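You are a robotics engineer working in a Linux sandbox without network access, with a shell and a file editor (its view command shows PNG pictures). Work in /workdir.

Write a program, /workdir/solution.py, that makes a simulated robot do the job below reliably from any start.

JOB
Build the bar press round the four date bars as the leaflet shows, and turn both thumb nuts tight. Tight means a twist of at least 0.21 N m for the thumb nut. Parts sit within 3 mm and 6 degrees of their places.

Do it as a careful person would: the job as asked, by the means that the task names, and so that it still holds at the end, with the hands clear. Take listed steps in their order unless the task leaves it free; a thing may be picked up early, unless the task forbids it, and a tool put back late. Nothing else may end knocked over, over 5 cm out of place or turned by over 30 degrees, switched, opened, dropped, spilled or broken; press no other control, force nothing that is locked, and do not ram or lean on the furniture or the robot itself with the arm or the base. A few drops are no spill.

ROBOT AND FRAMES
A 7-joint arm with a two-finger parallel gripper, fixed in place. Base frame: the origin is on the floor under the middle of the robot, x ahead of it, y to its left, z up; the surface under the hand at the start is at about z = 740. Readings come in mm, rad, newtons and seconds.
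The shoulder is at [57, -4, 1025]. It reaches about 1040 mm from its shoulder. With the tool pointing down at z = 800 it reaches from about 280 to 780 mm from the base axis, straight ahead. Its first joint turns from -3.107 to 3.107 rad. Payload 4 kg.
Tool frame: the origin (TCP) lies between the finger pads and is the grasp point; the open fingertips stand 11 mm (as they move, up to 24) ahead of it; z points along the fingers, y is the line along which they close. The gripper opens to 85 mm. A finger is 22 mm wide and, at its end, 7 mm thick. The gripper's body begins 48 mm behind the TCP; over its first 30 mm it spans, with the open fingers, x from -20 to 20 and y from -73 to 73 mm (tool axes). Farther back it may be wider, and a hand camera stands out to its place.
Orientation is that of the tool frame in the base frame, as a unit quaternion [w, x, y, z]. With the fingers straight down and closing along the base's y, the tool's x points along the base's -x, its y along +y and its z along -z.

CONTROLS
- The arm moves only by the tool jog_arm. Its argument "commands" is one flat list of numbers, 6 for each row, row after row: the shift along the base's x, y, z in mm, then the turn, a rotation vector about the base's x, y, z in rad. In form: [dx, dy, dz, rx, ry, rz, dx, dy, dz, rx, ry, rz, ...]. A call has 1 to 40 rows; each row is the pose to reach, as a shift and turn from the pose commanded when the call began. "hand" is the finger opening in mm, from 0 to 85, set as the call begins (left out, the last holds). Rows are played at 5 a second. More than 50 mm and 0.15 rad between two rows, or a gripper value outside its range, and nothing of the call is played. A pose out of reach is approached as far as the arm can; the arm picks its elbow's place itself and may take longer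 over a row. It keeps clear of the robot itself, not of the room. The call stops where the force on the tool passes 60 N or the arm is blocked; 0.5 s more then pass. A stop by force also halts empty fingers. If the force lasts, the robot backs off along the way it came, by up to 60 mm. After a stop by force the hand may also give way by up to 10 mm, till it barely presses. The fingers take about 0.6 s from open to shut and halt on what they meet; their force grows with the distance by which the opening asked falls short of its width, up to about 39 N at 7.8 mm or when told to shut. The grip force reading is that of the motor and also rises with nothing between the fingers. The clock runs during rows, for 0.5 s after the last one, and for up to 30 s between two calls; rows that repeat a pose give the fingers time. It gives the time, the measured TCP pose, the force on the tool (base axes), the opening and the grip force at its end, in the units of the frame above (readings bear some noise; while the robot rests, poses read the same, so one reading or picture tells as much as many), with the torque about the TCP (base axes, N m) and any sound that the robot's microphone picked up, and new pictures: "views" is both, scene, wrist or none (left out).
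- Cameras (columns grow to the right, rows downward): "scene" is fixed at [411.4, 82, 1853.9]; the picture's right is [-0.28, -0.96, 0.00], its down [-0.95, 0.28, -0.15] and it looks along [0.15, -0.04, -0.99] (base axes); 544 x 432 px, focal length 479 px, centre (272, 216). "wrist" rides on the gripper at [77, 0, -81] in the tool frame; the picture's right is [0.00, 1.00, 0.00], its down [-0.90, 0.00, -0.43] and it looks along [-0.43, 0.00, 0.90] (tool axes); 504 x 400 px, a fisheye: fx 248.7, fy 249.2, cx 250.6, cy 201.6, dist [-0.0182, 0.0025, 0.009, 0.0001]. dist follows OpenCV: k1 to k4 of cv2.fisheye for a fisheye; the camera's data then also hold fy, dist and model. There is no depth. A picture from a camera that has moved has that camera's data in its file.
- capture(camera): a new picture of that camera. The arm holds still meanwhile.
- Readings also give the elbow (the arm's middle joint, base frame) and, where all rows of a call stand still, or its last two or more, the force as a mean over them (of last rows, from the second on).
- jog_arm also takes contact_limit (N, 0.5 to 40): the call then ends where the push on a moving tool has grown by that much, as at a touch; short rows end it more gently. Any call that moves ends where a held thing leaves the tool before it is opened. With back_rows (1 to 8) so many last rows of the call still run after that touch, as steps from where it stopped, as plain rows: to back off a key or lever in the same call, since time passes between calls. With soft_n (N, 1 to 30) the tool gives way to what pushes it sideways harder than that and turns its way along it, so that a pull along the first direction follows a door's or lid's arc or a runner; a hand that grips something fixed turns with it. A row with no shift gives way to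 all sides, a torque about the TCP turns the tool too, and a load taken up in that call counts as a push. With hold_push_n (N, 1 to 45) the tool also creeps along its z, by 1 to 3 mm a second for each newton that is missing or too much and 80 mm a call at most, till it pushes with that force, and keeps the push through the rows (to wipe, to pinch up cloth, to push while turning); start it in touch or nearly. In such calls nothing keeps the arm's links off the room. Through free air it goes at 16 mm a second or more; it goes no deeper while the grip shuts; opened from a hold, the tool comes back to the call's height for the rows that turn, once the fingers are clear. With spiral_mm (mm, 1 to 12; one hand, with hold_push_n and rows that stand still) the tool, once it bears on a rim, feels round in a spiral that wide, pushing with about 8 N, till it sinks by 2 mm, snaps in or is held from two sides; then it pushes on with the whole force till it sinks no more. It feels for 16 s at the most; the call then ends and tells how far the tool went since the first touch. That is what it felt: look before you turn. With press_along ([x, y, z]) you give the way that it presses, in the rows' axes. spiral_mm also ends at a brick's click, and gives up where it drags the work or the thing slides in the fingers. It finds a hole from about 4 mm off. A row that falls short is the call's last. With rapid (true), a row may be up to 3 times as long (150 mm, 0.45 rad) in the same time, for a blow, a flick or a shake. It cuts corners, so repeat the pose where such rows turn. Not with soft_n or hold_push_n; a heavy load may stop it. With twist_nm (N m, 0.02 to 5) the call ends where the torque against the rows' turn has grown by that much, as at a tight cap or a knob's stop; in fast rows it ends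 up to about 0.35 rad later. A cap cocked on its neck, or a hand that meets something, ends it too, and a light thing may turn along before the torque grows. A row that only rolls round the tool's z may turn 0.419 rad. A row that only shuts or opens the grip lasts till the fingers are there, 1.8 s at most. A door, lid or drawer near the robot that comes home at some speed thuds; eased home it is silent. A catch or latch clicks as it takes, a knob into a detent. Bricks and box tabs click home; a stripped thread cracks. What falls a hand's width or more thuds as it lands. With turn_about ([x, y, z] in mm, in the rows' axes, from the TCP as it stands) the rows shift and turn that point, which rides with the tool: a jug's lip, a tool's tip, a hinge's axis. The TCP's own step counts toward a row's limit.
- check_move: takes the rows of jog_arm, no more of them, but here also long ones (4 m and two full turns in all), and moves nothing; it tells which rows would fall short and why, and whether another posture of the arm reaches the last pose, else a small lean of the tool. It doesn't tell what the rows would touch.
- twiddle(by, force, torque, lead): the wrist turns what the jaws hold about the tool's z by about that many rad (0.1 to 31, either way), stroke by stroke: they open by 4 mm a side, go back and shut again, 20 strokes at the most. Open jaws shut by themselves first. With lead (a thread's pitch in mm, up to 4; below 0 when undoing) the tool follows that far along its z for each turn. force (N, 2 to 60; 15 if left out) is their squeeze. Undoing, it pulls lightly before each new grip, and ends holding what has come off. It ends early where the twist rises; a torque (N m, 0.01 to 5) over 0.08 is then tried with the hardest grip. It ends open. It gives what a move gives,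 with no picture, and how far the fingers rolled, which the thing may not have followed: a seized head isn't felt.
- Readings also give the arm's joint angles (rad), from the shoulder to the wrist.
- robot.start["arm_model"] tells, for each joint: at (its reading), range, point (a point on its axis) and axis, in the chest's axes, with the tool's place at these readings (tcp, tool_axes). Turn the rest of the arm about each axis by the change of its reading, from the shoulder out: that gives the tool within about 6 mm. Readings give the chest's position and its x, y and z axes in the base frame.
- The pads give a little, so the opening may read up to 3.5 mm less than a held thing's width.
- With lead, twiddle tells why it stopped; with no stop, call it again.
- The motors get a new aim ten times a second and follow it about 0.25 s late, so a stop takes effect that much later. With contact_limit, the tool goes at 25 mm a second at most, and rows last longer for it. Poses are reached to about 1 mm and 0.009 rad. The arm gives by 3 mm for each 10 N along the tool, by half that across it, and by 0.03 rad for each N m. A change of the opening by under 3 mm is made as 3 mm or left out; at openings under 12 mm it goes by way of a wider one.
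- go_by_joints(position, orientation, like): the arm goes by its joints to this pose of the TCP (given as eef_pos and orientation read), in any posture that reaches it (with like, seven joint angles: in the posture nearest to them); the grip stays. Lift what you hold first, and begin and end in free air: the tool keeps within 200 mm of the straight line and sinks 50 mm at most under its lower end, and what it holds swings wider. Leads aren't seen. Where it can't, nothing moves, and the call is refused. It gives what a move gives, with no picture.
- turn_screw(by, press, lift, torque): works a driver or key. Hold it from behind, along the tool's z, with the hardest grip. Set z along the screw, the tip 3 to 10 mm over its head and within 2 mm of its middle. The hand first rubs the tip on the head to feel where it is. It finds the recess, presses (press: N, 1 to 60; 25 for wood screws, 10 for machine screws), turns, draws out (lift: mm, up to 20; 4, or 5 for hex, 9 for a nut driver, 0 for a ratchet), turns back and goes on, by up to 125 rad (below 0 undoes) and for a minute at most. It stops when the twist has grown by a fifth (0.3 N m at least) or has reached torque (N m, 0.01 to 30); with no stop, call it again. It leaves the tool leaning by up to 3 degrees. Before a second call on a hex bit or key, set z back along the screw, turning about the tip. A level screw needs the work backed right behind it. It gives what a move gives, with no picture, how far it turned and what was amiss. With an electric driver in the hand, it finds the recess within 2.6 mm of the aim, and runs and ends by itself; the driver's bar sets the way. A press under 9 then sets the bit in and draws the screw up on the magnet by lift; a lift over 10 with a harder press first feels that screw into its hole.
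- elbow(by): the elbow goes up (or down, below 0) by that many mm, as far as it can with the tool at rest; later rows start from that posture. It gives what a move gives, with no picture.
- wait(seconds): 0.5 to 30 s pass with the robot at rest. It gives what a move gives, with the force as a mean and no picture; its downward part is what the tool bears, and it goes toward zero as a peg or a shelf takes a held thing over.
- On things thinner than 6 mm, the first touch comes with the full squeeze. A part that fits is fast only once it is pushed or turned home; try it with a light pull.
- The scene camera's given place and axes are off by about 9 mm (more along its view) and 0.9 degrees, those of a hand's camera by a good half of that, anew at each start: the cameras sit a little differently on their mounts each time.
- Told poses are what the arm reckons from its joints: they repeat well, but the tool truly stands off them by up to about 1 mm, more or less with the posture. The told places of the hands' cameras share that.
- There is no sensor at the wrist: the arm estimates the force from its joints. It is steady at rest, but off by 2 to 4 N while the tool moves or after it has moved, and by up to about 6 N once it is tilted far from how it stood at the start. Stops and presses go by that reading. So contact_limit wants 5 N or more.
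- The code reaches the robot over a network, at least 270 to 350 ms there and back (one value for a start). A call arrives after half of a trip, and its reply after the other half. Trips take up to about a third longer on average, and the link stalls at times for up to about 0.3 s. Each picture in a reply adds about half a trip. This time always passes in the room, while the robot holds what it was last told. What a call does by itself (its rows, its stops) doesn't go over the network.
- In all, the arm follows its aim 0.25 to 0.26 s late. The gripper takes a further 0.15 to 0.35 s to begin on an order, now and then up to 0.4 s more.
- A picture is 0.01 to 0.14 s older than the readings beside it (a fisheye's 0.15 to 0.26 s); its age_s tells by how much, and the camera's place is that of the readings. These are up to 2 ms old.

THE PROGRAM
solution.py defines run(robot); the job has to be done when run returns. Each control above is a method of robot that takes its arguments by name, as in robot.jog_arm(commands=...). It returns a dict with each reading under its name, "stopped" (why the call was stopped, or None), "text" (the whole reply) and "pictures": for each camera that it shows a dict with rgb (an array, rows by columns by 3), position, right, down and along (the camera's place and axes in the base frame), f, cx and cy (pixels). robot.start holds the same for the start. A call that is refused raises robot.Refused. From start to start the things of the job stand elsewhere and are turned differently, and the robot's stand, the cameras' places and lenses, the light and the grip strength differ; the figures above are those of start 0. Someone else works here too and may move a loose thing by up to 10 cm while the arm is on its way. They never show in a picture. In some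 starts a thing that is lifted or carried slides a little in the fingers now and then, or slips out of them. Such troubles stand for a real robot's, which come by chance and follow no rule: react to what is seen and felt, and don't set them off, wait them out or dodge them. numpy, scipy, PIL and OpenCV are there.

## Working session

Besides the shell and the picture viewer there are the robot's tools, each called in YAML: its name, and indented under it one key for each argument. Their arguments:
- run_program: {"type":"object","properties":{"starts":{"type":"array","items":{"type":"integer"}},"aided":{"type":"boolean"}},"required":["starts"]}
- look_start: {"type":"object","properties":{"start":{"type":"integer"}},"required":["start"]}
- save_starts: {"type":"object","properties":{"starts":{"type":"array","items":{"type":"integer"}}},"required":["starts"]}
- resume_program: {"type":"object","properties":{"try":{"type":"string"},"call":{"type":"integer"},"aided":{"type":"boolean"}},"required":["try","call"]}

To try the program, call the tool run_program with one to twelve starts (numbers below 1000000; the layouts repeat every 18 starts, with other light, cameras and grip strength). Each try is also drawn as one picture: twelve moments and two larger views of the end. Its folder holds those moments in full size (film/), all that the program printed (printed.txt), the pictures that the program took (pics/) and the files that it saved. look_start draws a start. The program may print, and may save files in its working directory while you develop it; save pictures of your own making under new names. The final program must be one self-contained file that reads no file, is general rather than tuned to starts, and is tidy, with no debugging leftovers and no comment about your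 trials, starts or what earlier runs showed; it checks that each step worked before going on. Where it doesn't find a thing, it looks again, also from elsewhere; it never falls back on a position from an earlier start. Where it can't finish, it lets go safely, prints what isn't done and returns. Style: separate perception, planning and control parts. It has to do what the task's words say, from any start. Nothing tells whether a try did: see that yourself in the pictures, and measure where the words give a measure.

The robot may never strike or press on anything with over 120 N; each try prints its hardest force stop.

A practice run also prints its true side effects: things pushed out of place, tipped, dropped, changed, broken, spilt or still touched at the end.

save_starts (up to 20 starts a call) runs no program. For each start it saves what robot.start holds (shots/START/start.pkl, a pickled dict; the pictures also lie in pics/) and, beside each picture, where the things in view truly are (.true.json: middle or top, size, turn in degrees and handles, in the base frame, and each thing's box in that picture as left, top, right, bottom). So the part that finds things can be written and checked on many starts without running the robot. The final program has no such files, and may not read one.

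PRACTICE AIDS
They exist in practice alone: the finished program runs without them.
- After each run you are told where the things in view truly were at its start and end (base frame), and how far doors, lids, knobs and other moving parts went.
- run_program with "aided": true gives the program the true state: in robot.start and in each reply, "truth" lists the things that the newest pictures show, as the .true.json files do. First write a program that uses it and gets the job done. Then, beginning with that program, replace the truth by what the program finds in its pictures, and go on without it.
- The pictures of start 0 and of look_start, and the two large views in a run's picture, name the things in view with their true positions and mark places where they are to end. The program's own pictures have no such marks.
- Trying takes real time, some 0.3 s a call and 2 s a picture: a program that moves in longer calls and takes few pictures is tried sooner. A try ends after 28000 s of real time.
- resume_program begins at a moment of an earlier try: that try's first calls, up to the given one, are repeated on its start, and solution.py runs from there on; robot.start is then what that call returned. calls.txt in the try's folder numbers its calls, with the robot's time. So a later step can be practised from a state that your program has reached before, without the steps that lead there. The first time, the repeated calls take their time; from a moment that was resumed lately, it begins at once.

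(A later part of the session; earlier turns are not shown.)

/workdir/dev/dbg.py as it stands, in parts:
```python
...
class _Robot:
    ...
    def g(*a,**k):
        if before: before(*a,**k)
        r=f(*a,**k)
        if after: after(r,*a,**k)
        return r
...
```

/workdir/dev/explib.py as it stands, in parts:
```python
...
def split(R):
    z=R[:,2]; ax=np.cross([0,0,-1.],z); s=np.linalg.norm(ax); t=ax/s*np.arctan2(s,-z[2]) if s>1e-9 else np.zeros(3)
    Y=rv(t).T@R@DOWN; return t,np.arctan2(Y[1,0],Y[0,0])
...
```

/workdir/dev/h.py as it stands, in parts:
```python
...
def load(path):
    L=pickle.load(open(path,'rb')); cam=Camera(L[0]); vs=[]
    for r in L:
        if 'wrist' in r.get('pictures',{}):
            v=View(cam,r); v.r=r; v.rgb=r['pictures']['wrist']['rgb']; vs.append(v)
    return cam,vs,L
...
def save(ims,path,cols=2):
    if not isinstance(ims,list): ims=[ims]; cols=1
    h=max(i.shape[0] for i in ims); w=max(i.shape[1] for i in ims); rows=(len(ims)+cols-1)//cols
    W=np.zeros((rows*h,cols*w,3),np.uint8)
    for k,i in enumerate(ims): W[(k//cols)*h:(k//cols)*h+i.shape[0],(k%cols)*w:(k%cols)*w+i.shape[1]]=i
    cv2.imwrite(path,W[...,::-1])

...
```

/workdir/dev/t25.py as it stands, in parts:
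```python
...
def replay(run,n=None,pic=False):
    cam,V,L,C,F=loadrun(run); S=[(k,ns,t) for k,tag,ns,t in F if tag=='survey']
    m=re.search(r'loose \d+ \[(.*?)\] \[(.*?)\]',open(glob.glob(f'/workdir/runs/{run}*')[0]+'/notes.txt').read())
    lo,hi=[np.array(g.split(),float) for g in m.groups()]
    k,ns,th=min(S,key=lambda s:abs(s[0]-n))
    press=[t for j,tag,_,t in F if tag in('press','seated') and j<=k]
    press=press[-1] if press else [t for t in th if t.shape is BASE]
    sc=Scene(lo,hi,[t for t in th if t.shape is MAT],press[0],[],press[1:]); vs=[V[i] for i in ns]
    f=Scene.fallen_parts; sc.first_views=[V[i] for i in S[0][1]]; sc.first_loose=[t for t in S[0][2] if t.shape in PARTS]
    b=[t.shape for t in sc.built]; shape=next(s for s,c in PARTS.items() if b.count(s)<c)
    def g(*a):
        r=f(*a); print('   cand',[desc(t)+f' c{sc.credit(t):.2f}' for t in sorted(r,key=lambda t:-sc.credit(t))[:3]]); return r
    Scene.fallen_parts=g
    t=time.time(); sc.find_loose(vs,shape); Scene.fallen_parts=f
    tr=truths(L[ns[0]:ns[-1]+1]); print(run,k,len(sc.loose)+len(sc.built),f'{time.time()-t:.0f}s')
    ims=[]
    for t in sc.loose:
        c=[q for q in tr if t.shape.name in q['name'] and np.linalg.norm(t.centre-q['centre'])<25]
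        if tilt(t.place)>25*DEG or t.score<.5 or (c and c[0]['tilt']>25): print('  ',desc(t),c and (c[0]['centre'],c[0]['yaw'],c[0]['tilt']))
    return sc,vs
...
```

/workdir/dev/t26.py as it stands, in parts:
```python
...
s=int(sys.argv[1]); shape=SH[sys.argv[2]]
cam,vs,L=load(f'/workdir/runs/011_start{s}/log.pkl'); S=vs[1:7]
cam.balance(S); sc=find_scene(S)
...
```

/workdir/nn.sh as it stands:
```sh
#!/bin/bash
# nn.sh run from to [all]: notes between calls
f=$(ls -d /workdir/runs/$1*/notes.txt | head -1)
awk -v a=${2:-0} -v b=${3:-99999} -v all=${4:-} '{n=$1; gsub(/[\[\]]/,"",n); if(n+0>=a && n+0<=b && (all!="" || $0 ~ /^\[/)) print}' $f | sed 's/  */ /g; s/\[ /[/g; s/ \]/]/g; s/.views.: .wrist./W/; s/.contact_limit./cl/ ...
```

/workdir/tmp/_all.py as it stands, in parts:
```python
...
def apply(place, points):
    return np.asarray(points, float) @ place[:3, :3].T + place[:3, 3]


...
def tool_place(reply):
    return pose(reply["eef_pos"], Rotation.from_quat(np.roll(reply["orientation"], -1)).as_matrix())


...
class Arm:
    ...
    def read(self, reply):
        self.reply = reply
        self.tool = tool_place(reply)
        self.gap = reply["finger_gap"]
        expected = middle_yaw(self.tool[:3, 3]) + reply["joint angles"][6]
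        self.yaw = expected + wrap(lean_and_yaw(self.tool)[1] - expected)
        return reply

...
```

```bash
cd /workdir; for r in 37 46 51 43; do echo == $r; W=420 ./nn.sh 016_start$r 0 9999 a | grep -E "twi|run down|touch|spiral" | sed 's/mean force.*fingers rolled/../; s/F\[.*q7/q7/' | cut -c1-270; done
```

```text
== 37
[383] touch 869.9
[387] touch 867.7
[387] run down 8.1 []
 388 twi 1141s {'by': 31, 'lead': 1.2, 'torque': 0.3} -> [559.5, 73.8, 865.2] l[1.03 -0.1] y-10.9 q7 -2.939 16.057 TEXT ..: 16.057 strokes: 6
 389 twi 1213s {'by': 24.7, 'lead': 1.2, 'torque': 0.3} -> [559.7, 74.3, 862.9] l[0.07 -0.47] y-10.6 q7 -2.936 15.708 TEXT ..: 15.708 strokes: 6
 390 twi 1259s {'by': 9.0, 'lead': 1.2, 'torque': 0.3} -> [559.7, 74.5, 862.5] l[-0.39 -0.52] y16.4 q7 -2.541 8.954 TEXT ..: 8.954 strokes: 4
[406] touch 870.6
[410] touch 867.6
[410] run down 8.1 [array([107.35, 0.02, 91.06])]
 411 twi 1374s {'by': 31, 'lead': 1.2, 'torque': 0.3} -> [761.8, -0.1, 864.6] l[-0.78 -1.14] y14.3 q7 -2.793 15.359 TEXT ..: 15.359 strokes: 6
 412 twi 1457s {'by': 25.4, 'lead': 1.2, 'torque': 0.3} -> [761.8, -0.6, 863.8] l[-0.59 -1.63] y125.3 q7 -0.92 14.102 TEXT ..: 14.102 strokes: 7
 413 twi 1485s {'by': 11.3, 'lead': 1.2, 'torque': 0.3} -> [761.4, -0.4, 863.6] l[-0.26 -1.87] y-167.5 q7 0.206 the twist at the wrist rose to the torque asked for 1.937 TEXT ..: 1.937 strokes: 4 stopped: the twist at the wrist rose to the torque asked for
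[419] run down 0.5 [array([106.98, -0.21, 91.92]), array([-108.39, -0.28, 92.19])]
 420 twi 1512s {'by': 2.5, 'lead': 1.2, 'torque': 0.3} -> [559.0, 73.9, 862.0] l[0.15 -0.21] y123.0 q7 -0.977 the twist at the wrist rose to the torque asked for 1.047 TEXT ..: 1.047 strokes: 3 stopped: the twist at the wrist rose to the torque asked for
[424] run down 0.5 [array([106.98, -0.21, 91.92]), array([-108.06, -0.1 , 91.66])]
 425 twi 1534s {'by': 2.5, 'lead': 1.2, 'torque': 0.3} -> [761.2, -0.5, 861.2] l[0. -0.] y176.6 q7 -0.049 the twist at the wrist rose to the torque asked for 0.035 TEXT ..: 0.035 strokes: 2 stopped: the twist at the wrist rose to the torque asked for
[429] run down 0.5 [array([107.12, -0.1 , 91.7]), array([-108.06, -0.1 , 91.66])]
 430 twi 1557s {'by': 2.5, 'lead': 1.2, 'torque': 0.3} -> [559.4, 73.7, 861.4] l[0.26 -0.01] y123.3 q7 -0.958 the twist at the wrist rose to the torque asked for 1.047 TEXT ..: 1.047 strokes: 3 stopped: the twist at the wrist rose to the torque asked for
[434] run down 0.5 [array([107.12, -0.1 , 91.7]), array([-108.09, -0.05, 91.68])]
 435 twi 1581s {'by': 2.5, 'lead': 1.2, 'torque': 0.3} -> [762.2, -0.3, 861.5] l[0.27 0.64] y153.1 q7 -0.445 the twist at the wrist rose to the torque asked for 0.384 TEXT ..: 0.384 strokes: 2 stopped: the twist at the wrist rose to the torque asked for
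== 46
[567] touch 870.1
[571] touch 868.7
[571] run down 8.1 []
 572 twi 1773s {'by': 31, 'lead': 1.2, 'torque': 0.3} -> [532.6, 121.6, 865.9] l[0.19 -0.37] y-12.2 q7 -3.061 16.232 TEXT ..: 16.232 strokes: 6
 573 twi 1833s {'by': 24.5, 'lead': 1.2, 'torque': 0.3} -> [531.9, 121.8, 864.3] l[-0.37 -0.19] y-12.1 q7 -3.056 12.566 TEXT ..: 12.566 strokes: 5
 574 twi 1893s {'by': 11.9, 'lead': 1.2, 'torque': 0.3} -> [531.7, 122.2, 862.2] l[-0.66 -0.73] y24.4 q7 -2.517 11.921 TEXT ..: 11.921 strokes: 5
[589] touch 869.6
[593] touch 867.2
[593] run down 8.1 [array([-106.85, 0.29, 91.55])]
 594 twi 2005s {'by': 31, 'lead': 1.2, 'torque': 0.3} -> [747.7, 132.9, 863.8] l[-0.14 -0.39] y27.2 q7 -2.765 15.533 TEXT ..: 15.533 strokes: 6
 595 twi 2077s {'by': 25.2, 'lead': 1.2, 'torque': 0.3} -> [747.9, 132.9, 860.5] l[-0.56 -0.13] y26.6 q7 -2.779 15.708 TEXT ..: 15.708 strokes: 6
 596 twi 2113s {'by': 9.5, 'lead': 1.2, 'torque': 0.3} -> [747.5, 132.3, 859.3] l[-0.47 -0.21] y102.0 q7 -1.503 the twist at the wrist rose to the torque asked for 2.461 TEXT ..: 2.461 strokes: 4 stopped: the twist at the wrist rose to the torque asked for
[602] run down 0.5 [array([-106.89, 0.34, 91.28]), array([108.8 , 0.56, 92.08])]
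 603 twi 2146s {'by': 2.5, 'lead': 1.2, 'torque': 0.3} -> [531.8, 122.0, 859.7] l[0.32 0.07] y113.6 q7 -1.265 the twist at the wrist rose to the torque asked for 1.92 TEXT ..: 1.92 strokes: 3 stopped: the twist at the wrist rose to the torque asked for
[607] run down 0.5 [array([-106.89, 0.34, 91.28]), array([108.69, 0.51, 91.54])]
 608 twi 2170s {'by': 2.5, 'lead': 1.2, 'torque': 0.3} -> [747.1, 132.8, 860.3] l[0.14 0.34] y172.3 q7 -0.332 the twist at the wrist rose to the torque asked for 0.297 TEXT ..: 0.297 strokes: 2 stopped: the twist at the wrist rose to the torque asked for
[612] run down 0.5 [array([-106.88, 0.35, 91.11]), array([108.69, 0.51, 91.54])]
 613 twi 2191s {'by': 2.5, 'lead': 1.2, 'torque': 0.3} -> [531.7, 122.1, 859.8] l[0.23 0.12] y-179.5 q7 -0.288 the twist at the wrist rose to the torque asked for 0.192 TEXT ..: 0.192 strokes: 2 stopped: the twist at the wrist rose to the torque asked for
[617] run down 0.5 [array([-106.88, 0.35, 91.11]), array([108.92, 0.51, 91.86])]
 618 twi 2213s {'by': 2.5, 'lead': 1.2, 'torque': 0.3} -> [748.2, 132.7, 860.4] l[0.25 0.33] y172.1 q7 -0.335 the twist at the wrist rose to the torque asked for 0.314 TEXT ..: 0.314 strokes: 2 stopped: the twist at the wrist rose to the torque asked for
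== 51
 327 jog 889s [0. 0. 0.] {'hold_push_n': 8, 'spiral_mm': 3} -> [578.3, -163.7, 841.7] l[0.88 0.28] y155.4 q7 -0.182 stopped in row 2: it sank and bears again, or is held from two sides; the commanded pose is now the measured one TEXT mean force: [-1.25, 0.23, 2.23] torq
[344] touch 869.2
[348] touch 866.5
[348] run down 8.1 []
 349 twi 1005s {'by': 31, 'lead': 1.2, 'torque': 0.3} -> [502.2, 38.5, 864.0] l[-0.01 -0.58] y-24.2 q7 -3.04 16.232 TEXT ..: 16.232 strokes: 6
 350 twi 1078s {'by': 24.5, 'lead': 1.2, 'torque': 0.3} -> [501.8, 38.6, 861.4] l[-0.21 -0.42] y-24.4 q7 -2.991 15.708 TEXT ..: 15.708 strokes: 6
 351 twi 1124s {'by': 8.8, 'lead': 1.2, 'torque': 0.3} -> [502.3, 39.0, 860.0] l[-0.74 -0.66] y12.4 q7 -2.477 8.779 TEXT ..: 8.779 strokes: 4
[366] touch 869.2
[370] touch 869.1
 371 jog 1191s [0. 0. 0.] {'hold_push_n': 8, 'spiral_mm': 2} -> [579.5, -164.5, 866.0] l[-0.17 -0.78] y155.5 q7 -0.026 TEXT mean force: [-0.61, 0.04, 5.05] torque: [-0.36, 0.07, -0.02] the tool went since the first touch: [0.3, 0.0, -2.9]
[372] run down 8.1 [array([107.96, 0.23, 89.97])]
 373 twi 1258s {'by': 31, 'lead': 1.2, 'torque': 0.3} -> [578.0, -163.6, 863.6] l[-0.21 -0.3] y-33.9 q7 -2.892 15.882 TEXT ..: 15.882 strokes: 6
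 374 twi 1296s {'by': 24.8, 'lead': 1.2, 'torque': 0.3} -> [577.7, -163.5, 863.2] l[0.2 -0.44] y139.3 q7 -0.298 the twist at the wrist rose to the torque asked for 3.159 TEXT ..: 3.159 strokes: 4 stopped: the twist at the wrist rose to the torque asked for
[380] run down 0.5 [array([107.92, 0.02, 90.]), array([-107.56, 0.46, 95.38])]
 381 twi 1320s {'by': 2.5, 'lead': 1.2, 'torque': 0.3} -> [502.3, 38.8, 859.5] l[-0.22 -0.35] y-175.4 q7 -0.042 the twist at the wrist rose to the torque asked for 0.0 TEXT ..: 0.0 strokes: 2 stopped: the twist at the wrist rose to the torque asked for
[385] run down 0.5 [array([107.92, 0.02, 90.]), array([-107.41, 0.5 , 95.13])]
 386 twi 1341s {'by': 2.5, 'lead': 1.2, 'torque': 0.3} -> [577.6, -163.4, 864.2] l[-0.23 0.04] y158.2 q7 -0.021 the twist at the wrist rose to the torque asked for 0.017 TEXT ..: 0.017 strokes: 2 stopped: the twist at the wrist rose to the torque asked for
[390] run down 0.5 [array([108.02, -0.01, 89.74]), array([-107.41, 0.5 , 95.13])]
 391 twi 1362s {'by': 2.5, 'lead': 1.2, 'torque': 0.3} -> [501.8, 38.9, 859.0] l[-0.34 -0.13] y-176.0 q7 -0.051 the twist at the wrist rose to the torque asked for 0.017 TEXT ..: 0.017 strokes: 2 stopped: the twist at the wrist rose to the torque asked for
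[395] run down 0.5 [array([108.02, -0.01, 89.74]), array([-107.33, 0.54, 95.05])]
 396 twi 1383s {'by': 2.5, 'lead': 1.2, 'torque': 0.3} -> [577.7, -163.5, 864.4] l[-0.18 0.27] y159.2 q7 -0.005 the twist at the wrist rose to the torque asked for 0.035 TEXT ..: 0.035 strokes: 2 stopped: the twist at the wrist rose to the torque asked for
== 43
[412] touch 870.0
[416] touch 869.5
 417 jog 1256s [0. 0. 0.] {'hold_push_n': 8, 'spiral_mm': 2} -> [528.4, 184.0, 867.7] l[0.23 -0.66] y-161.0 q7 -0.468 TEXT mean force: [2.35, 1.52, 7.71] torque: [0.11, -0.23, 0.05] the tool went since the first touch: [-0.1, -0.1, -1.6]
[418] run down 8.1 []
 419 twi 1321s {'by': 31, 'lead': 1.2, 'torque': 0.3} -> [528.1, 183.7, 865.7] l[0.46 -0.46] y-0.2 q7 -3.03 16.057 TEXT ..: 16.057 strokes: 6
 420 twi 1394s {'by': 24.7, 'lead': 1.2, 'torque': 0.3} -> [528.0, 184.2, 862.5] l[-0.46 -0.34] y-0.6 q7 -3.023 15.708 TEXT ..: 15.708 strokes: 6
 421 twi 1434s {'by': 9.0, 'lead': 1.2, 'torque': 0.3} -> [527.9, 184.1, 862.4] l[-0.68 -0.36] y108.2 q7 -1.431 the twist at the wrist rose to the torque asked for 5.096 TEXT ..: 5.096 strokes: 4 stopped: the twist at the wrist rose to the torque asked for
[436] touch 869.7
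[440] touch 867.4
[440] run down 8.1 [array([107.53, -1.14, 91.99])]
 441 twi 1546s {'by': 31, 'lead': 1.2, 'torque': 0.3} -> [489.3, -28.4, 865.0] l[-1.05 0.14] y-40.7 q7 -3.063 16.232 TEXT ..: 16.232 strokes: 6
 442 twi 1618s {'by': 24.5, 'lead': 1.2, 'torque': 0.3} -> [488.5, -28.6, 863.0] l[-0.48 0.67] y-41.0 q7 -3.056 15.708 TEXT ..: 15.708 strokes: 6
 443 twi 1672s {'by': 8.8, 'lead': 1.2, 'torque': 0.3} -> [488.8, -28.0, 862.3] l[-0.49 1.13] y90.6 q7 -1.196 the twist at the wrist rose to the torque asked for 7.679 TEXT ..: 7.679 strokes: 5 stopped: the twist at the wrist rose to the torque asked for
[449] run down 0.5 [array([107.53, -1.04, 91.26]), array([-107.8 , 0.42, 90.21])]
 450 twi 1699s {'by': 2.5, 'lead': 1.2, 'torque': 0.3} -> [527.4, 183.8, 860.7] l[0.23 0.34] y179.5 q7 -0.33 the twist at the wrist rose to the torque asked for 0.367 TEXT ..: 0.367 strokes: 2 stopped: the twist at the wrist rose to the torque asked for
[454] run down 0.5 [array([107.53, -1.04, 91.26]), array([-107.81, 0.19, 90.65])]
 455 twi 1721s {'by': 2.5, 'lead': 1.2, 'torque': 0.3} -> [488.8, -28.5, 860.2] l[0.23 -0.04] y160.2 q7 -0.155 the twist at the wrist rose to the torque asked for 0.035 TEXT ..: 0.035 strokes: 2 stopped: the twist at the wrist rose to the torque asked for
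[459] run down 0.5 [array([107.46, -1.05, 91.18]), array([-107.81, 0.19, 90.65])]
 460 twi 1744s {'by': 2.5, 'lead': 1.2, 'torque': 0.3} -> [527.4, 183.8, 860.7] l[0. -0.11] y-179.8 q7 -0.328 the twist at the wrist rose to the torque asked for 0.367 TEXT ..: 0.367 strokes: 2 stopped: the twist at the wrist rose to the torque asked for
[464] run down 0.5 [array([107.46, -1.05, 91.18]), array([-107.87, 0.09, 90.83])]
 465 twi 1766s {'by': 2.5, 'lead': 1.2, 'torque': 0.3} -> [488.6, -28.7, 860.0] l[0.18 -0.27] y157.9 q7 -0.188 the twist at the wrist rose to the torque asked for 0.297 TEXT ..: 0.297 strokes: 2 stopped: the twist at the wrist rose to the torque asked for
```

```bash
cd /workdir/dev; cat > t27.py <<'E'
"""t27.py run pattern: truth history of things"""
import pickle,sys,glob,re,numpy as np
for run in sys.argv[2:]:
    L=pickle.load(open(glob.glob(f'/workdir/runs/{run}*')[0]+'/log.pkl','rb')); print('==',run); seen=[]
    for r in L:
        for t in r.get('truth',[]):
            if re.search(sys.argv[1],t['name']):
                k=(t['name'],tuple(t['centre']),t['tilt'])
                if not any(k[0]==q[0] and np.abs(np.subtract(k[1],q[1])[:2]).max()<2.5 and k[1][2]==q[1][2] and abs(k[2]-q[2])<1 for q in seen):
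                    seen.append(k); 
                    if t['centre'][2]>float(__import__('os').environ.get('ZMIN',0)) and t['centre'][2]<float(__import__('os').environ.get('ZMAX',9999)): print(r['n'],t['name'].split()[-1],[int(c) for c in t['centre']],'t',t['tilt'],end=' | ')
    print()
E
ZMIN=805 ZMAX=845 python3 t27.py 'bridge|spacer|nut' 016_start37 016_start46 016_start51 016_start43; cd ..; W=230 ./nn.sh 016_start51 315 333 a
```

```text
== 016_start37

== 016_start46
559 bridge [640, 127, 812] t 0 | 
== 016_start51

== 016_start43
321 bridge [509, 77, 844] t 0 | 323 bridge [509, 77, 811] t 0 | 324 bridge [509, 78, 812] t 0 | 423 collar [489, -29, 826] t 0 | 
 315 jog 846s [218.71 -216.58 -0.06] {W, 'hand': 60} -> [661.3, -184.6, 879.2] l[-0.22 0.04] y157.6 F[0.2, 1.0, -1.6] g59.8/0.1 q7 -0.148 
 316 jog 848s [-45.16 -111.03 -0.06] {W, 'hand': 60} -> [616.2, -295.6, 878.7] l[0.2 -0.16] y157.3 F[-1.0, 1.7, -1.9] g59.8/0.1 q7 0.03 
[316] settle spacer 652.6 -245.9 750.3 y10.2 t34.2 s0.73 | ?
[316] plan cost 10.6 open 40 at [0. 0. 6.] lean 0.0 tool lean 34.0 22 None 7.7s
 317 jog 860s [35.46 76.61 5.3] {'hand': 40.0} -> [652.5, -218.8, 884.4] l[-34.17 -1.3] y101.8 F[-0.3, 0.6, -3.1] g39.6/0.0 q7 -1.403 
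 318 jog 865s [-0.84 -0.19 -94.36] {W, cl: 8} -> [650.8, -218.9, 789.8] l[-34.08 -1.37] y101.8 F[0.2, 0.3, -1.9] g39.6/0.0 q7 -1.489 
[318] settle spacer 652.8 -246.2 750.9 y10.1 t33.7 s0.75 | ?
 319 jog 868s [1.83 -13.96 -18.92] {cl: 6} -> [653.0, -233.2, 770.9] l[-33.6 -0.49] y102.0 F[-2.2, 1.9, -2.6] g39.6/0.0 q7 -1.484 
 320 jog 870s [0. 0. 0.] {'hand': 0.0} -> [653.1, -233.1, 771.2] l[-33.6 -0.49] y102.0 F[-1.7, 1.8, -2.4] g22.0/38.5 q7 -1.484 
 321 jog 872s [0. 0. 20.] -> [652.9, -232.7, 791.4] l[-33.6 -0.49] y102.0 F[-0.2, 1.3, -3.9] g22.0/38.4 q7 -1.464 
 322 jog 874s [0. 0. 96.84] -> [652.9, -233.1, 887.4] l[-33.6 -0.49] y102.0 F[-0.4, 0.8, -1.5] g22.0/38.7 q7 -1.365 
 323 jog 878s [-73.63 69.7 -0.39] {W} -> [579.5, -163.3, 887.6] l[-0.31 0.19] y155.4 F[-1.2, -1.4, -2.8] g20.9/38.5 q7 -0.199 
[323] held spacer 579.2 -163.3 863.4 y65.4 t0.5 s0.63 d [0.21 -0.05 0.06] [-0.11 0.17 0.] | ?
[323] press True moved [0.93 -0.57 -0.43] base 541.2 -62.9 791.2 y110.5 t0.1 s0.61
 324 jog 880s [-0.23 -1.1 -3.7] {W, cl: 8} -> [579.4, -164.5, 884.1] l[0.1 0.45] y155.4 F[-0.9, -1.5, -2.1] g20.9/38.7 q7 -0.192 
[324] held spacer 579.0 -164.4 859.8 y65.4 t0.4 s0.63 d [0.25 0.03 0.07] [-0.05 0.13 -0.] | ?
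[324] press True moved [-0.2 -0.03 -0.03] base 541.0 -62.9 791.2 y110.6 t0.1 s0.61
 325 jog 882s [-0.13 0.27 -9.22] {cl: 8} -> [578.5, -163.9, 874.6] l[0.36 0.04] y155.9 F[-1.2, -0.6, -0.3] g20.9/38.8 q7 -0.182 
 326 jog 884s [0.77 -0.33 -8.72] {cl: 8} -> [578.7, -163.9, 870.5] l[0.36 0.04] y155.9 F[-1.3, 0.3, -0.5] g20.9/38.9 q7 -0.182 TOUCH 
 327 jog 889s [0. 0. 0.] {'hold_push_n': 8, 'spiral_mm': 3} -> [578.3, -163.7, 841.7] l[0.88 0.28] y155.4 F[-0.4, -0.6, 0.6] g20.9/39.0 q7 -0.182 stopped in row 2: it sank and bears again, or is held from two sides; the commanded 
[327] height -7.2 [0.35 1.28]
[327] height -7.2 [0.35 1.28]
 328 jog 891s [0. 0. 3.18] {cl: 8} -> [578.0, -163.8, 844.1] l[0.88 0.28] y155.4 F[0.3, -0.8, -1.9] g20.9/39.0 q7 -0.182 
[328] height -4.8 [0.14 1.52]
 329 jog 893s [0. 0. 0.] {'hand': 28.0} -> [578.0, -163.9, 844.0] l[0.86 0.17] y155.4 F[0.4, -1.0, -2.6] g28.1/0.1 q7 -0.182 
 330 jog 894s [0. 0. 35.7] -> [578.4, -163.2, 880.2] l[0.86 0.17] y155.4 F[0.3, 0.3, -0.7] g28.1/0.0 q7 -0.178 
 331 jog 896s [0. 0. 0.] {W} -> [578.3, -163.2, 879.9] l[0.86 0.17] y155.4 F[0.3, 0.3, -0.6] g28.1/0.0 q7 -0.178 
 332 jog 898s [-54.46 24.97 0.3] {W} -> [523.8, -139.2, 879.7] l[0.86 0.17] y155.4 F[0.1, 2.2, -1.9] g28.1/0.1 q7 -0.194 
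[332] press True moved [-0.29 0.12 0.06] base 540.7 -62.7 791.2 y110.6 t0.0 s0.61
[332] SEATED spacer 577.7 -162.8 825.1 y110.6 t0.1 s0.61 off [1.34 0.54 0.21] | ?
[332] ===== nut
 333 jog 901s [67.33 -208.56 -0.43] {W, 'hand': 60} -> [591.1, -347.4, 879.7] l[0.22 0.29] y141.5 F[-1.3, 2.4, -1.6] g60.1/0.0 q7 -0.103 
```

```bash
cd /workdir; for r in 51 43 38 46; do echo == $r; W=200 ./nn.sh 016_start$r 0 9999 | grep -E "SEATED block|===== block|TROUBLE|height" | awk '/===== block/{p=1} p' | head -32 | cut -c1-170; done
```

```text
== 51
[224] ===== block
[237] height 6.6 [-0.53 0.78]
[238] height 0.3 [-0.5 0.33]
[242] SEATED block 521.9 -14.2 788.0 y-159.4 t0.8 s0.59 off [0.23 1.17 0.01] | true d[-1.14 -1.16 0.] y-69 t0
[242] ===== block
[255] height 6.4 [0.99 -0.51]
[256] height -0.2 [1.54 -0.45]
[261] SEATED block 546.4 -79.9 787.7 y-159.3 t0.5 s0.59 off [0.23 1.04 -0.02] | true d[-1.59 -0.93 -0.29] y-69 t0
[261] SEATED block 557.3 -110.4 787.7 y-159.3 t0.0 s0.44 off [0.54 -1.69 0.] | ?
[261] ===== block
[274] height 6.0 [0.38 0.26]
[275] height -1.6 [0.26 0.75]
[279] SEATED block 534.8 -46.9 788.4 y-159.0 t0.5 s0.59 off [-0.29 0.91 0.09] | true d[-0.24 -0.88 0.38] y-69 t0
[292] height 31.7 [1.07 -0.45]
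[293] height 2.2 [0.56 -0.63]
[309] height 17.2 [-0.34 0.07]
[310] height -2.1 [-0.36 0.1]
[327] height -7.2 [0.35 1.28]
[327] height -7.2 [0.35 1.28]
[328] height -4.8 [0.14 1.52]
== 43
[233] ===== block
[242] TROUBLE the arm didn't get there: stopped in row 5: the held thing left the tool; the commanded pose is now the measured one
[252] SEATED block 507.5 61.2 788.0 y168.9 t0.1 s0.42 off [-1.25 -1.57 -0.09] | ?
[252] SEATED block 511.8 92.4 787.9 y169.2 t0.2 s0.41 off [0.18 1.95 -0.15] | ?
[252] ===== block
[265] height 9.2 [-3.23 0.61]
[271] height 6.8 [-0.23 -0.18]
[272] height 5.5 [-0.09 -0.36]
[272] height 5.5 [-0.09 -0.36]
[277] height 6.4 [-0.51 -0.24]
[278] height 5.4 [-0.27 0.11]
[278] height 5.4 [-0.27 0.11]
[283] height 6.8 [-0.14 -1.61]
[284] height 2.2 [1.27 -1.57]
[288] SEATED block 497.9 27.6 787.8 y169.4 t0.3 s0.60 off [1.89 -1.75 -0.03] | true d[-0.09 0.63 -0.2] y79 t0
[288] ===== block
[303] height 5.7 [-0.06 0.]
[304] height -1.0 [-0.2 0.9]
[308] SEATED block 519.0 130.4 788.0 y169.2 t0.5 s0.56 off [-0.19 -1.85 -0.04] | true d[-0.04 0.45 0.01] y79 t0
[322] height 31.5 [-0.01 0.3]
[323] height -1.4 [-0.26 0.34]
[336] TROUBLE the arm didn't get there: stopped in row 6: the held thing left the tool; the commanded pose is now the measured one
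[358] height 16.9 [0.25 0.25]
[359] height -1.5 [-0.08 0.06]
[375] height 17.6 [-0.36 0.32]
[376] height -1.9 [-0.33 -0.35]
[390] TROUBLE the arm didn't get there: stopped in row 6: the held thing left the tool; the commanded pose is now the measured one
== 38
[236] ===== block
[249] height 6.3 [0.55 0.68]
[250] height -0.6 [0.17 0.99]
[255] SEATED block 422.0 68.8 787.5 y119.6 t0.0 s0.57 off [0.3 -0.73 -0.05] | true d[-1.04 0.78 -0.48] y-150 t0
[255] ===== block
[268] height 5.8 [-0.39 0.8]
[269] height -1.2 [0.06 0.9]
[274] SEATED block 451.9 85.8 787.4 y120.4 t0.2 s0.55 off [0.34 -0.19 -0.28] | true d[-1.06 0.78 -0.61] y-151 t0
[274] ===== block
[287] height 5.9 [-0.1 0.58]
[288] height -1.4 [0. 1.06]
[292] SEATED block 483.0 102.5 788.0 y120.0 t0.2 s0.58 off [-0.47 -0.73 0.11] | true d[-1. 0.54 -0.03] y30 t0
[292] ===== block
[305] height 8.0 [-2.4 -0.01]
[310] height 6.6 [-0.01 0.32]
[311] height 3.9 [-0.62 0.06]
[315] TROUBLE the block doesn't sit in its place
[325] SEATED block 513.6 120.0 788.1 y119.1 t0.2 s0.50 off [-0.31 -1.03 0.06] | true d[0.62 -0.04 -3.85] y-150 t6
[338] height 30.8 [0.07 0.13]
[339] height 4.7 [-0.54 0.22]
[355] height 17.1 [-0.04 0.18]
[356] height -3.6 [0.23 0.33]
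[363] TROUBLE the arm didn't get there: stopped in row 9: the arm was blocked; the commanded pose is now the measured one
[376] TROUBLE the arm didn't get there: stopped in row 7: the arm was blocked; the commanded pose is now the measured one
[389] TROUBLE the arm didn't get there: stopped in row 10: the arm was blocked; the commanded pose is now the measured one
[402] TROUBLE the arm didn't get there: stopped in row 8: the arm was blocked; the commanded pose is now the measured one
[415] TROUBLE the arm didn't get there: stopped in row 9: the arm was blocked (forearm on something outside); the commanded pose is now the measured one
[428] TROUBLE the arm didn't get there: stopped in row 8: the arm was blocked (forearm on something outside); the commanded pose is now the measured one
[441] TROUBLE the arm didn't get there: stopped in row 8: the arm was blocked; the commanded pose is now the measured one
[454] TROUBLE the arm didn't get there: stopped in row 8: the arm was blocked; the commanded pose is now the measured one
== 46
[335] ===== block
[339] TROUBLE the block was moved
[350] ===== block
[365] height 8.3 [-2.22 -0.24]
[370] height 6.0 [-0.23 -0.4]
[371] height 1.3 [-2.04 -0.18]
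[375] SEATED block 587.1 126.7 788.3 y92.9 t0.2 s0.60 off [0.98 0.67 0.26] | true d[0.09 1.66 0.32] y-177 t0
[375] ===== block
[388] height 6.7 [-0.05 0.22]
[389] height 0.1 [0.52 -0.29]
[393] SEATED block 622.9 127.9 788.2 y92.8 t0.4 s0.51 off [0.49 -0.4 -0.] | true d[-0.11 0.92 0.24] y3 t0
[393] ===== block
[408] height 6.6 [-0.34 -0.34]
[409] height -0.7 [-0.13 -0.28]
[414] SEATED block 656.7 128.8 788.2 y92.7 t0.1 s0.59 off [-0.28 0.63 -0.18] | true d[-0.34 0.84 0.21] y3 t0
[414] ===== block
[429] height 7.1 [-1.79 -0.18]
[434] height 4.5 [2.3 0.23]
[439] height 6.7 [-0.33 0.37]
[440] height 5.3 [-0.25 1.01]
[440] height 5.3 [-0.25 1.01]
[445] height 6.3 [-0.99 0.31]
[446] height 5.0 [-0.55 0.44]
[446] height 5.0 [-0.55 0.44]
[452] height 8.7 [-1.74 -0.89]
[453] height 5.2 [-1.66 -0.41]
[453] height 5.2 [-1.66 -0.41]
[459] height 12.9 [-1.22 -0.32]
[460] TROUBLE the block doesn't go in
[477] ===== block
[490] height 6.3 [0.93 0.38]
[495] height 5.8 [0.64 0.19]
```

```bash
cd /workdir/dev; python3 - <<'E'
import pickle,numpy as np
for s,ns in ((36,[0,1,2,3]),(45,[588,601,600,595]),(38,[362,363,376,415,428])):
    L=pickle.load(open(f'/workdir/runs/016_start{s}/log.pkl','rb'))
    for n in ns:
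        r=L[n]; print(s,n,r['eef_pos'],'elbow',r['elbow'],r['joint angles'],r['force'],(r['stopped'] or '')[:70])
    if s==36: print(L[3]['text'][:900].split('truth')[0]); print(L[0]['arm_model'])
E
cd ..; python3 -c "
from PIL import Image
import glob,pickle
ims=[Image.fromarray(pickle.load(open(f'runs/016_start{s}/log.pkl','rb'))[0]['pictures']['scene']['rgb']) for s in (36,45,38,51)]
W=Image.new('RGB',(1088,864))
for k,i in enumerate(ims): W.paste(i,(k%2*544,k//2*432))
W.save('tmp/a.png')"
```

```text
36 0 [459.9, -18.3, 1062.8] elbow [229.1, -229.0, 1334.9] [2.168, -0.756, 1.408, 1.581, 0.749, 1.674, 2.417] [0.0, 0.0, 0.0] 
36 1 [430.0, 70.1, 1009.3] elbow [174.1, -80.9, 1422.1] [2.423, -0.351, 2.0, 1.778, 0.34, 1.23, 0.627] [1.2, -2.2, 0.9] 
36 2 [413.9, 121.0, 978.9] elbow [177.0, -29.9, 1428.1] [2.758, -0.3, 2.302, 1.847, 0.25, 1.107, -0.543] [2.2, -2.8, -0.9] 
36 3 [415.2, 300.4, 979.6] elbow [396.0, -14.8, 1278.0] [3.061, -0.939, 1.553, 1.566, 0.941, 1.581, -1.506] [1.3, -2.3, -2.3] 
time_s: 10.1
eef_pos: [415.2, 300.4, 979.6]
orientation: [-0.003, 1.0, -0.004, 0.001]
force: [1.3, -2.3, -2.3]
torque: [0.41, 0.27, -0.18]
finger_gap: 85.1
finger_force: 0.0
joint angles: [3.061, -0.939, 1.553, 1.566, 0.941, 1.581, -1.506]
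elbow: [396.0, -14.8, 1278.0]
out of reach, approached as far as the arm can: row 6 (row 6: joint 1 at its end (1 is at the shoulder); short by 15.0 mm and 0.0 rad)
joints allow a turn about the tool's z of: [1.571, -4.538]
chest position: [-0.2, -0.2, 1024.9]
chest axes: [[1.0, 0.0, 0.0], [0.0, 1.0, 0.0], [0.0, 0.0, 1.0]]
{'at': [2.16787, -0.75573, 1.40778, 1.58127, 0.74927, 1.67325, 2.41728], 'range': [[-3.05433, 3.05433], [-2.19911, 2.19911], [-3.05433, 3.05433], [0.03491, 2.53073], [-3.05433, 3.05433], [-2.04204, 2.04204], [-3.05433, 3.05433]], 'point': [[60.0, 0.0, -128.4], [64.4, 3.0, 0.0], [150.8, -112.7, 153.1], [228.5, -228.8, 310.6], [380.5, -88.4, 336.5], [459.3, -18.5, 347.5], [459.5, -18.4, 180.0]], 'axis': [[0.0, 0.0, 1.0], [-0.827, -0.5622, 0.0], [-0.3855, 0.5671, -0.7278], [-0.538, 0.5026, 0.6767], [-0.7455, -0.6584, -0.1038], [-0.6619, 0.7496, -0.001], [-0.0017, -0.0002, 1.0]], 'slides': [False, False, False, False, False, False, False], 'tcp': [459.7, -18.3, 38.0], 'tool_axes': [[-1.0, 0.0011, -0.0017], [0.0011, 1.0, 0.0002], [0.0017, 0.0002, -1.0]]}
45 588 [510.6, -424.6, 886.9] elbow [254.0, -318.0, 1219.8] [-1.005, 1.098, -0.607, 0.689, 0.344, 1.599, -0.656] [1.3, -1.5, -2.4] stopped in row 9: the arm was blocked; the commanded pose is now the m
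45 601 [513.4, -421.4, 888.7] elbow [252.0, -324.0, 1212.9] [-1.018, 1.117, -0.691, 0.674, 0.407, 1.623, -0.7] [2.2, -1.8, -2.6] stopped in row 9: the arm was blocked; the commanded pose is now the m
45 600 [476.3, -437.7, 883.3] elbow [198.1, -311.1, 1271.8] [-1.131, 0.953, -0.757, 1.098, 0.62, 1.3, -0.265] [2.2, -1.6, -2.1] 
45 595 [414.4, -302.9, 978.1] elbow [114.9, -243.9, 1363.1] [-1.314, 0.651, -1.049, 1.506, 0.574, 1.318, 0.209] [1.5, -1.4, -2.0] 
38 362 [465.4, -388.9, 879.0] elbow [197.2, -278.8, 1308.9] [-1.094, 0.84, -0.646, 1.299, 0.504, 1.168, -0.243] [0.2, -2.3, -0.5] 
38 363 [504.2, -367.6, 884.4] elbow [242.1, -295.0, 1263.1] [-1.002, 0.976, -0.545, 0.963, 0.237, 1.447, -0.771] [-0.3, -0.9, 2.1] stopped in row 9: the arm was blocked; the commanded pose is now the m
38 376 [499.7, -372.9, 886.1] elbow [213.1, -321.9, 1248.0] [-1.107, 1.025, -0.817, 0.995, 0.464, 1.456, 0.239] [-0.5, -1.4, 1.7] stopped in row 7: the arm was blocked; the commanded pose is now the m
38 415 [510.0, -364.6, 887.4] elbow [216.9, -328.0, 1236.9] [-1.103, 1.054, -0.873, 0.963, 0.489, 1.484, 0.365] [-1.9, -1.2, 0.4] stopped in row 9: the arm was blocked (forearm on something outside); 
38 428 [503.3, -368.4, 886.3] elbow [205.0, -328.9, 1243.0] [-1.134, 1.037, -0.876, 1.014, 0.487, 1.44, 0.318] [-1.3, -3.5, -0.3] stopped in row 8: the arm was blocked (forearm on something outside); 
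```

View /workdir/tmp/a.png

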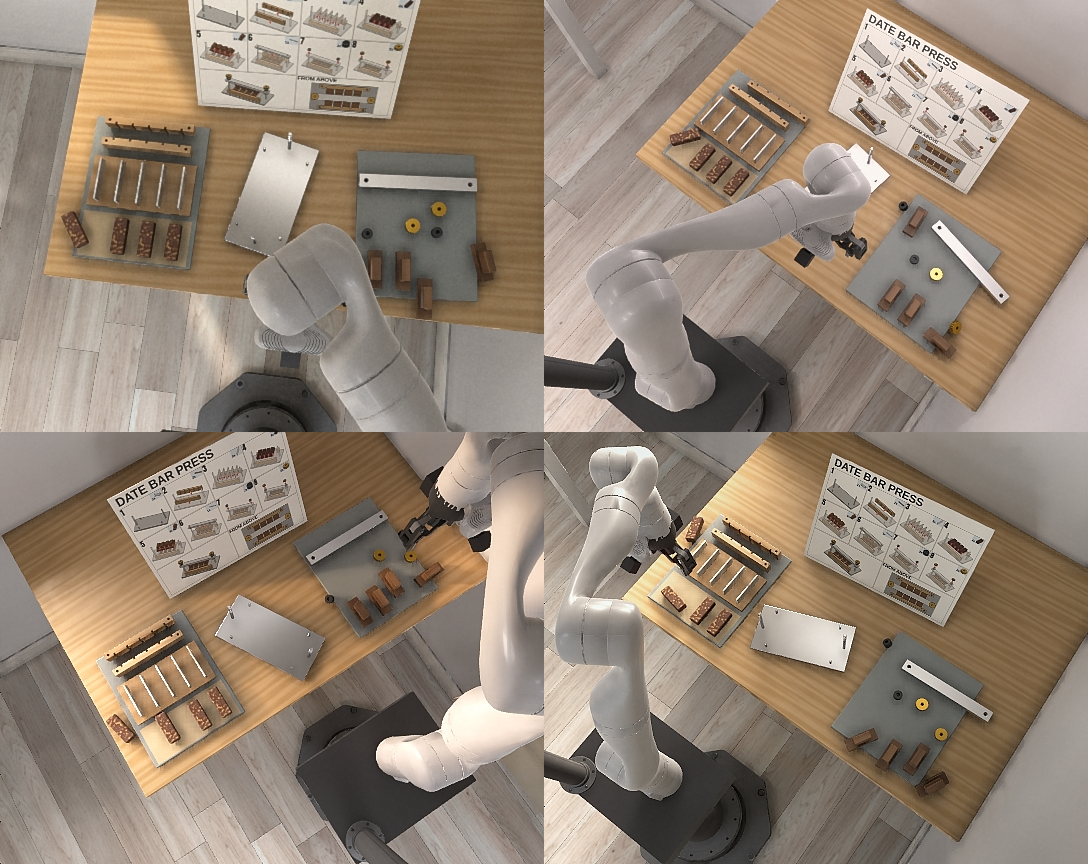

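```bash
cd /workdir/dev; cat > t28.py <<'E'
from h import *
import re
for d in sorted(glob.glob('/workdir/runs/01[3-6]*')):
    L=pickle.load(open(d+'/log.pkl','rb')); m=re.search(r'loose \d+ \[(.*?)\] \[(.*?)\]',open(d+'/notes.txt').read())
    if not m: continue
    lo,hi=[np.array(g.split(),float) for g in m.groups()]
    W=np.array([apply(tool_place(r),-310*Z) for r in L]); E=np.array([r['elbow'] for r in L]); b=np.array(['blocked' in (r['stopped'] or '') for r in L])
    print(d[-11:],lo,hi,'wrist-lo %.0f'%(W[~b,1].min()-lo[1]),'hi-wrist %.0f'%(hi[1]-W[:,1].max()),'elbow-lo %.0f'%(E[:,1].min()-lo[1]),'blocked',(W[b,1]-lo[1]).round(),'q0',np.array(L[0]['joint angles']))
E
python3 t28.py; cd ..; W=250 ./nn.sh 016_start38 360 363 a;  W=250 ./nn.sh 016_start45 490 510 | cut -c1-200
```

```text
/013_start4 [ 355.  -543.5] [776.5 497.5] wrist-lo 176 hi-wrist 59 elbow-lo 279 blocked [] q0 [-0.28  0.24  0.48  1.34 -0.11  1.59 -2.39]
/013_start5 [ 401.5 -539. ] [803.5 508. ] wrist-lo 174 hi-wrist 54 elbow-lo 282 blocked [] q0 [ 0.53  0.47 -0.18  1.3   0.08  1.39  2.44]
/013_start7 [ 356.5 -494. ] [782.5 547. ] wrist-lo 122 hi-wrist 132 elbow-lo 225 blocked [] q0 [-0.01  0.24  0.46  1.57 -0.11  1.36 -2.66]
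/014_start4 [ 355.  -543.5] [776.5 497.5] wrist-lo 169 hi-wrist 58 elbow-lo 278 blocked [] q0 [-0.28  0.24  0.48  1.34 -0.11  1.59 -2.39]
/014_start5 [ 401.5 -540.5] [803.5 508. ] wrist-lo 175 hi-wrist 53 elbow-lo 283 blocked [] q0 [ 0.53  0.47 -0.18  1.3   0.08  1.39  2.44]
/014_start7 [ 356.5 -494. ] [782.5 547. ] wrist-lo 122 hi-wrist 30 elbow-lo 229 blocked [] q0 [-0.01  0.24  0.46  1.57 -0.11  1.36 -2.66]
/015_start3 [ 299.5 -498.5] [701.5 553. ] wrist-lo 102 hi-wrist 4 elbow-lo 279 blocked [] q0 [ 0.41  0.38 -0.29  1.31  0.11  1.47  2.45]
/015_start6 [ 355.  -543.5] [764.5 499. ] wrist-lo 58 hi-wrist 4 elbow-lo 267 blocked [] q0 [ 0.69  0.24 -0.02  1.32  0.    1.58  2.43]
/015_start7 [ 356.5 -494. ] [782.5 547. ] wrist-lo 124 hi-wrist 135 elbow-lo 231 blocked [] q0 [-0.01  0.24  0.46  1.57 -0.11  1.36 -2.66]
016_start37 [ 440.5 -489.5] [835. 550.] wrist-lo 123 hi-wrist 14 elbow-lo 318 blocked [] q0 [0.9  0.21 0.   1.58 0.   1.35 2.24]
016_start38 [ 302.5 -497. ] [691. 544.] wrist-lo 107 hi-wrist -1 elbow-lo 167 blocked [49. 50. 49. 50. 50. 50. 50. 50.] q0 [-0.18  0.24  0.49  1.46 -0.11  1.47 -2.46]
016_start43 [ 352.  -489.5] [781. 544.] wrist-lo 97 hi-wrist -10 elbow-lo 214 blocked [] q0 [-0.07  0.5   0.69  1.37 -0.32  1.38 -2.38]
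016_start45 [ 401.5 -542. ] [815.5 503.5] wrist-lo 103 hi-wrist -14 elbow-lo 186 blocked [42. 42. 44. 44. 44. 44. 44. 45.] q0 [ 0.17  0.23  0.49  1.58 -0.11  1.36 -2.81]
016_start46 [ 452.5 -498.5] [848.5 553. ] wrist-lo 121 hi-wrist 20 elbow-lo 138 blocked [] q0 [ 0.13  0.22 -0.56  1.48  0.11  1.48  2.46]
016_start48 [ 349. -440.] [758.5 608.5] wrist-lo 73 hi-wrist 44 elbow-lo 116 blocked [] q0 [ 0.21  0.21  0.45  1.43 -0.09  1.52 -2.9 ]
016_start51 [ 350.5 -642.5] [758.5 397. ] wrist-lo 117 hi-wrist -5 elbow-lo 344 blocked [] q0 [ 0.05  0.34 -0.61  1.49  0.2   1.37  2.47]
 360 jog 1028s [-57.91 -15.54 0.3] {W} -> [316.5, 25.8, 879.3] l[-0.51 0.4] y-165.2 F[0.8, -1.0, -0.4] g28.1/0.0 q7 -0.405 
[360] press True moved [0.09 0.22 0.24] base 467.2 94.1 791.2 y29.7 t0.1 s0.67
[360] SEATED spacer 373.9 40.1 825.2 y29.7 t0.1 s0.63 off [0.05 -0.62 0.12] | ?
[360] ===== spacer
 361 jog 1032s [222.4 -319.78 -0.34] {W, 'hand': 60} -> [538.9, -294.5, 879.2] l[0.11 -0.04] y142.4 F[-1.3, -2.0, 1.1] g60.1/0.1 q7 -0.463 
 362 jog 1034s [-73.34 -94.46 -0.24] {W, 'hand': 60} -> [465.4, -388.9, 879.0] l[0.22 -0.07] y142.4 F[0.2, -2.3, -0.5] g60.1/0.0 q7 -0.243 
[362] settle spacer 514.2 -350.7 750.9 y9.2 t35.6 s0.75 | ?
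[362] plan cost 8.7 open 35 at [0.06 0.26 6.96] lean 16.0 tool lean 20.0 16.98065876335379 [0. 0. 1.] 0.1s
 363 jog 1037s [48.67 22.62 2.37] {'hand': np.float64(35.0)} -> [504.2, -367.6, 884.4] l[15.03 0.12] y102.1 F[-0.3, -0.9, 2.1] g35.3/0.1 q7 -0.771 stopped in row 9: the arm was blocked; the commanded pose is now the measured one 
[363] TROUBLE the arm didn't get there: stopped in row 9: the arm was blocked; the commanded pose is now the measured one
[490] held spacer 742.9 1.3 861.1 y95.4 t0.4 s0.72 d [-0.12 0.06 -0.04] [-0.1 -0.07 0.] | ?
[490] press True moved [0.02 -0.15 0.06] base 636.3 19.5 792.0 y170.5 t0.1 s0.64
[492] height 17.5 [-0.2 0.17]
[493] height -2.3 [-0.16 -0.2]
[497] press True moved [-0.48 0.62 -0.4] base 635.8 20.1 791.6 y170.5 t0.1 s0.64
[497] SEATED spacer 742.4 1.7 825.3 y170.6 t0.0 s0.61 off [-0.19 0.43 -0.08] | ?
[497] ===== nut
[499] settle nut 603.0 -296.3 754.9 y0.8 t0.0 s0.72 | ?
[499] plan cost 0.4 open 47 at [-0. 0. 4.7] lean 0.0 tool lean 0.0 29 None 0.1s
[501] settle nut 602.8 -296.5 754.8 y0.2 t0.0 s0.74 | ?
[506] held nut 528.5 38.0 864.2 y65.6 t0.7 s0.76 d [-0.38 0.1 -0.22] [0.17 0.31 0.] | ?
[506] press True moved [-0.23 -0.8 -0.69] base 635.6 19.4 791.0 y170.3 t0.1 s0.64
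[507] held nut 529.3 36.8 862.0 y65.1 t0.3 s0.77 d [-0.36 0.15 -0.22] [0.09 0.27 0.] | ?
[507] press True moved [-0.11 0.29 0.23] base 635.5 19.6 791.2 y170.3 t0.1 s0.64
[509] touch 869.3
```

save_starts:
  starts: [900,901,902,903,904,905,906,907,908,909,910,911,912,913,914,915,916,917,918,919]

```text
shots/900: start.pkl, pics/000_scene.true.json, pics/000_wrist.true.json
shots/901: start.pkl, pics/000_scene.true.json, pics/000_wrist.true.json
shots/902: start.pkl, pics/000_scene.true.json, pics/000_wrist.true.json
shots/903: start.pkl, pics/000_scene.true.json, pics/000_wrist.true.json
shots/904: start.pkl, pics/000_scene.true.json, pics/000_wrist.true.json
shots/905: start.pkl, pics/000_scene.true.json, pics/000_wrist.true.json
shots/906: start.pkl, pics/000_scene.true.json, pics/000_wrist.true.json
shots/907: start.pkl, pics/000_scene.true.json, pics/000_wrist.true.json
shots/908: start.pkl, pics/000_scene.true.json, pics/000_wrist.true.json
shots/909: start.pkl, pics/000_scene.true.json, pics/000_wrist.true.json
shots/910: start.pkl, pics/000_scene.true.json, pics/000_wrist.true.json
shots/911: start.pkl, pics/000_scene.true.json, pics/000_wrist.true.json
shots/912: start.pkl, pics/000_scene.true.json, pics/000_wrist.true.json
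shots/913: start.pkl, pics/000_scene.true.json, pics/000_wrist.true.json
shots/914: start.pkl, pics/000_scene.true.json, pics/000_wrist.true.json
shots/915: start.pkl, pics/000_scene.true.json, pics/000_wrist.true.json
shots/916: start.pkl, pics/000_scene.true.json, pics/000_wrist.true.json
shots/917: start.pkl, pics/000_scene.true.json, pics/000_wrist.true.json
shots/918: start.pkl, pics/000_scene.true.json, pics/000_wrist.true.json
shots/919: start.pkl, pics/000_scene.true.json, pics/000_wrist.true.json
```

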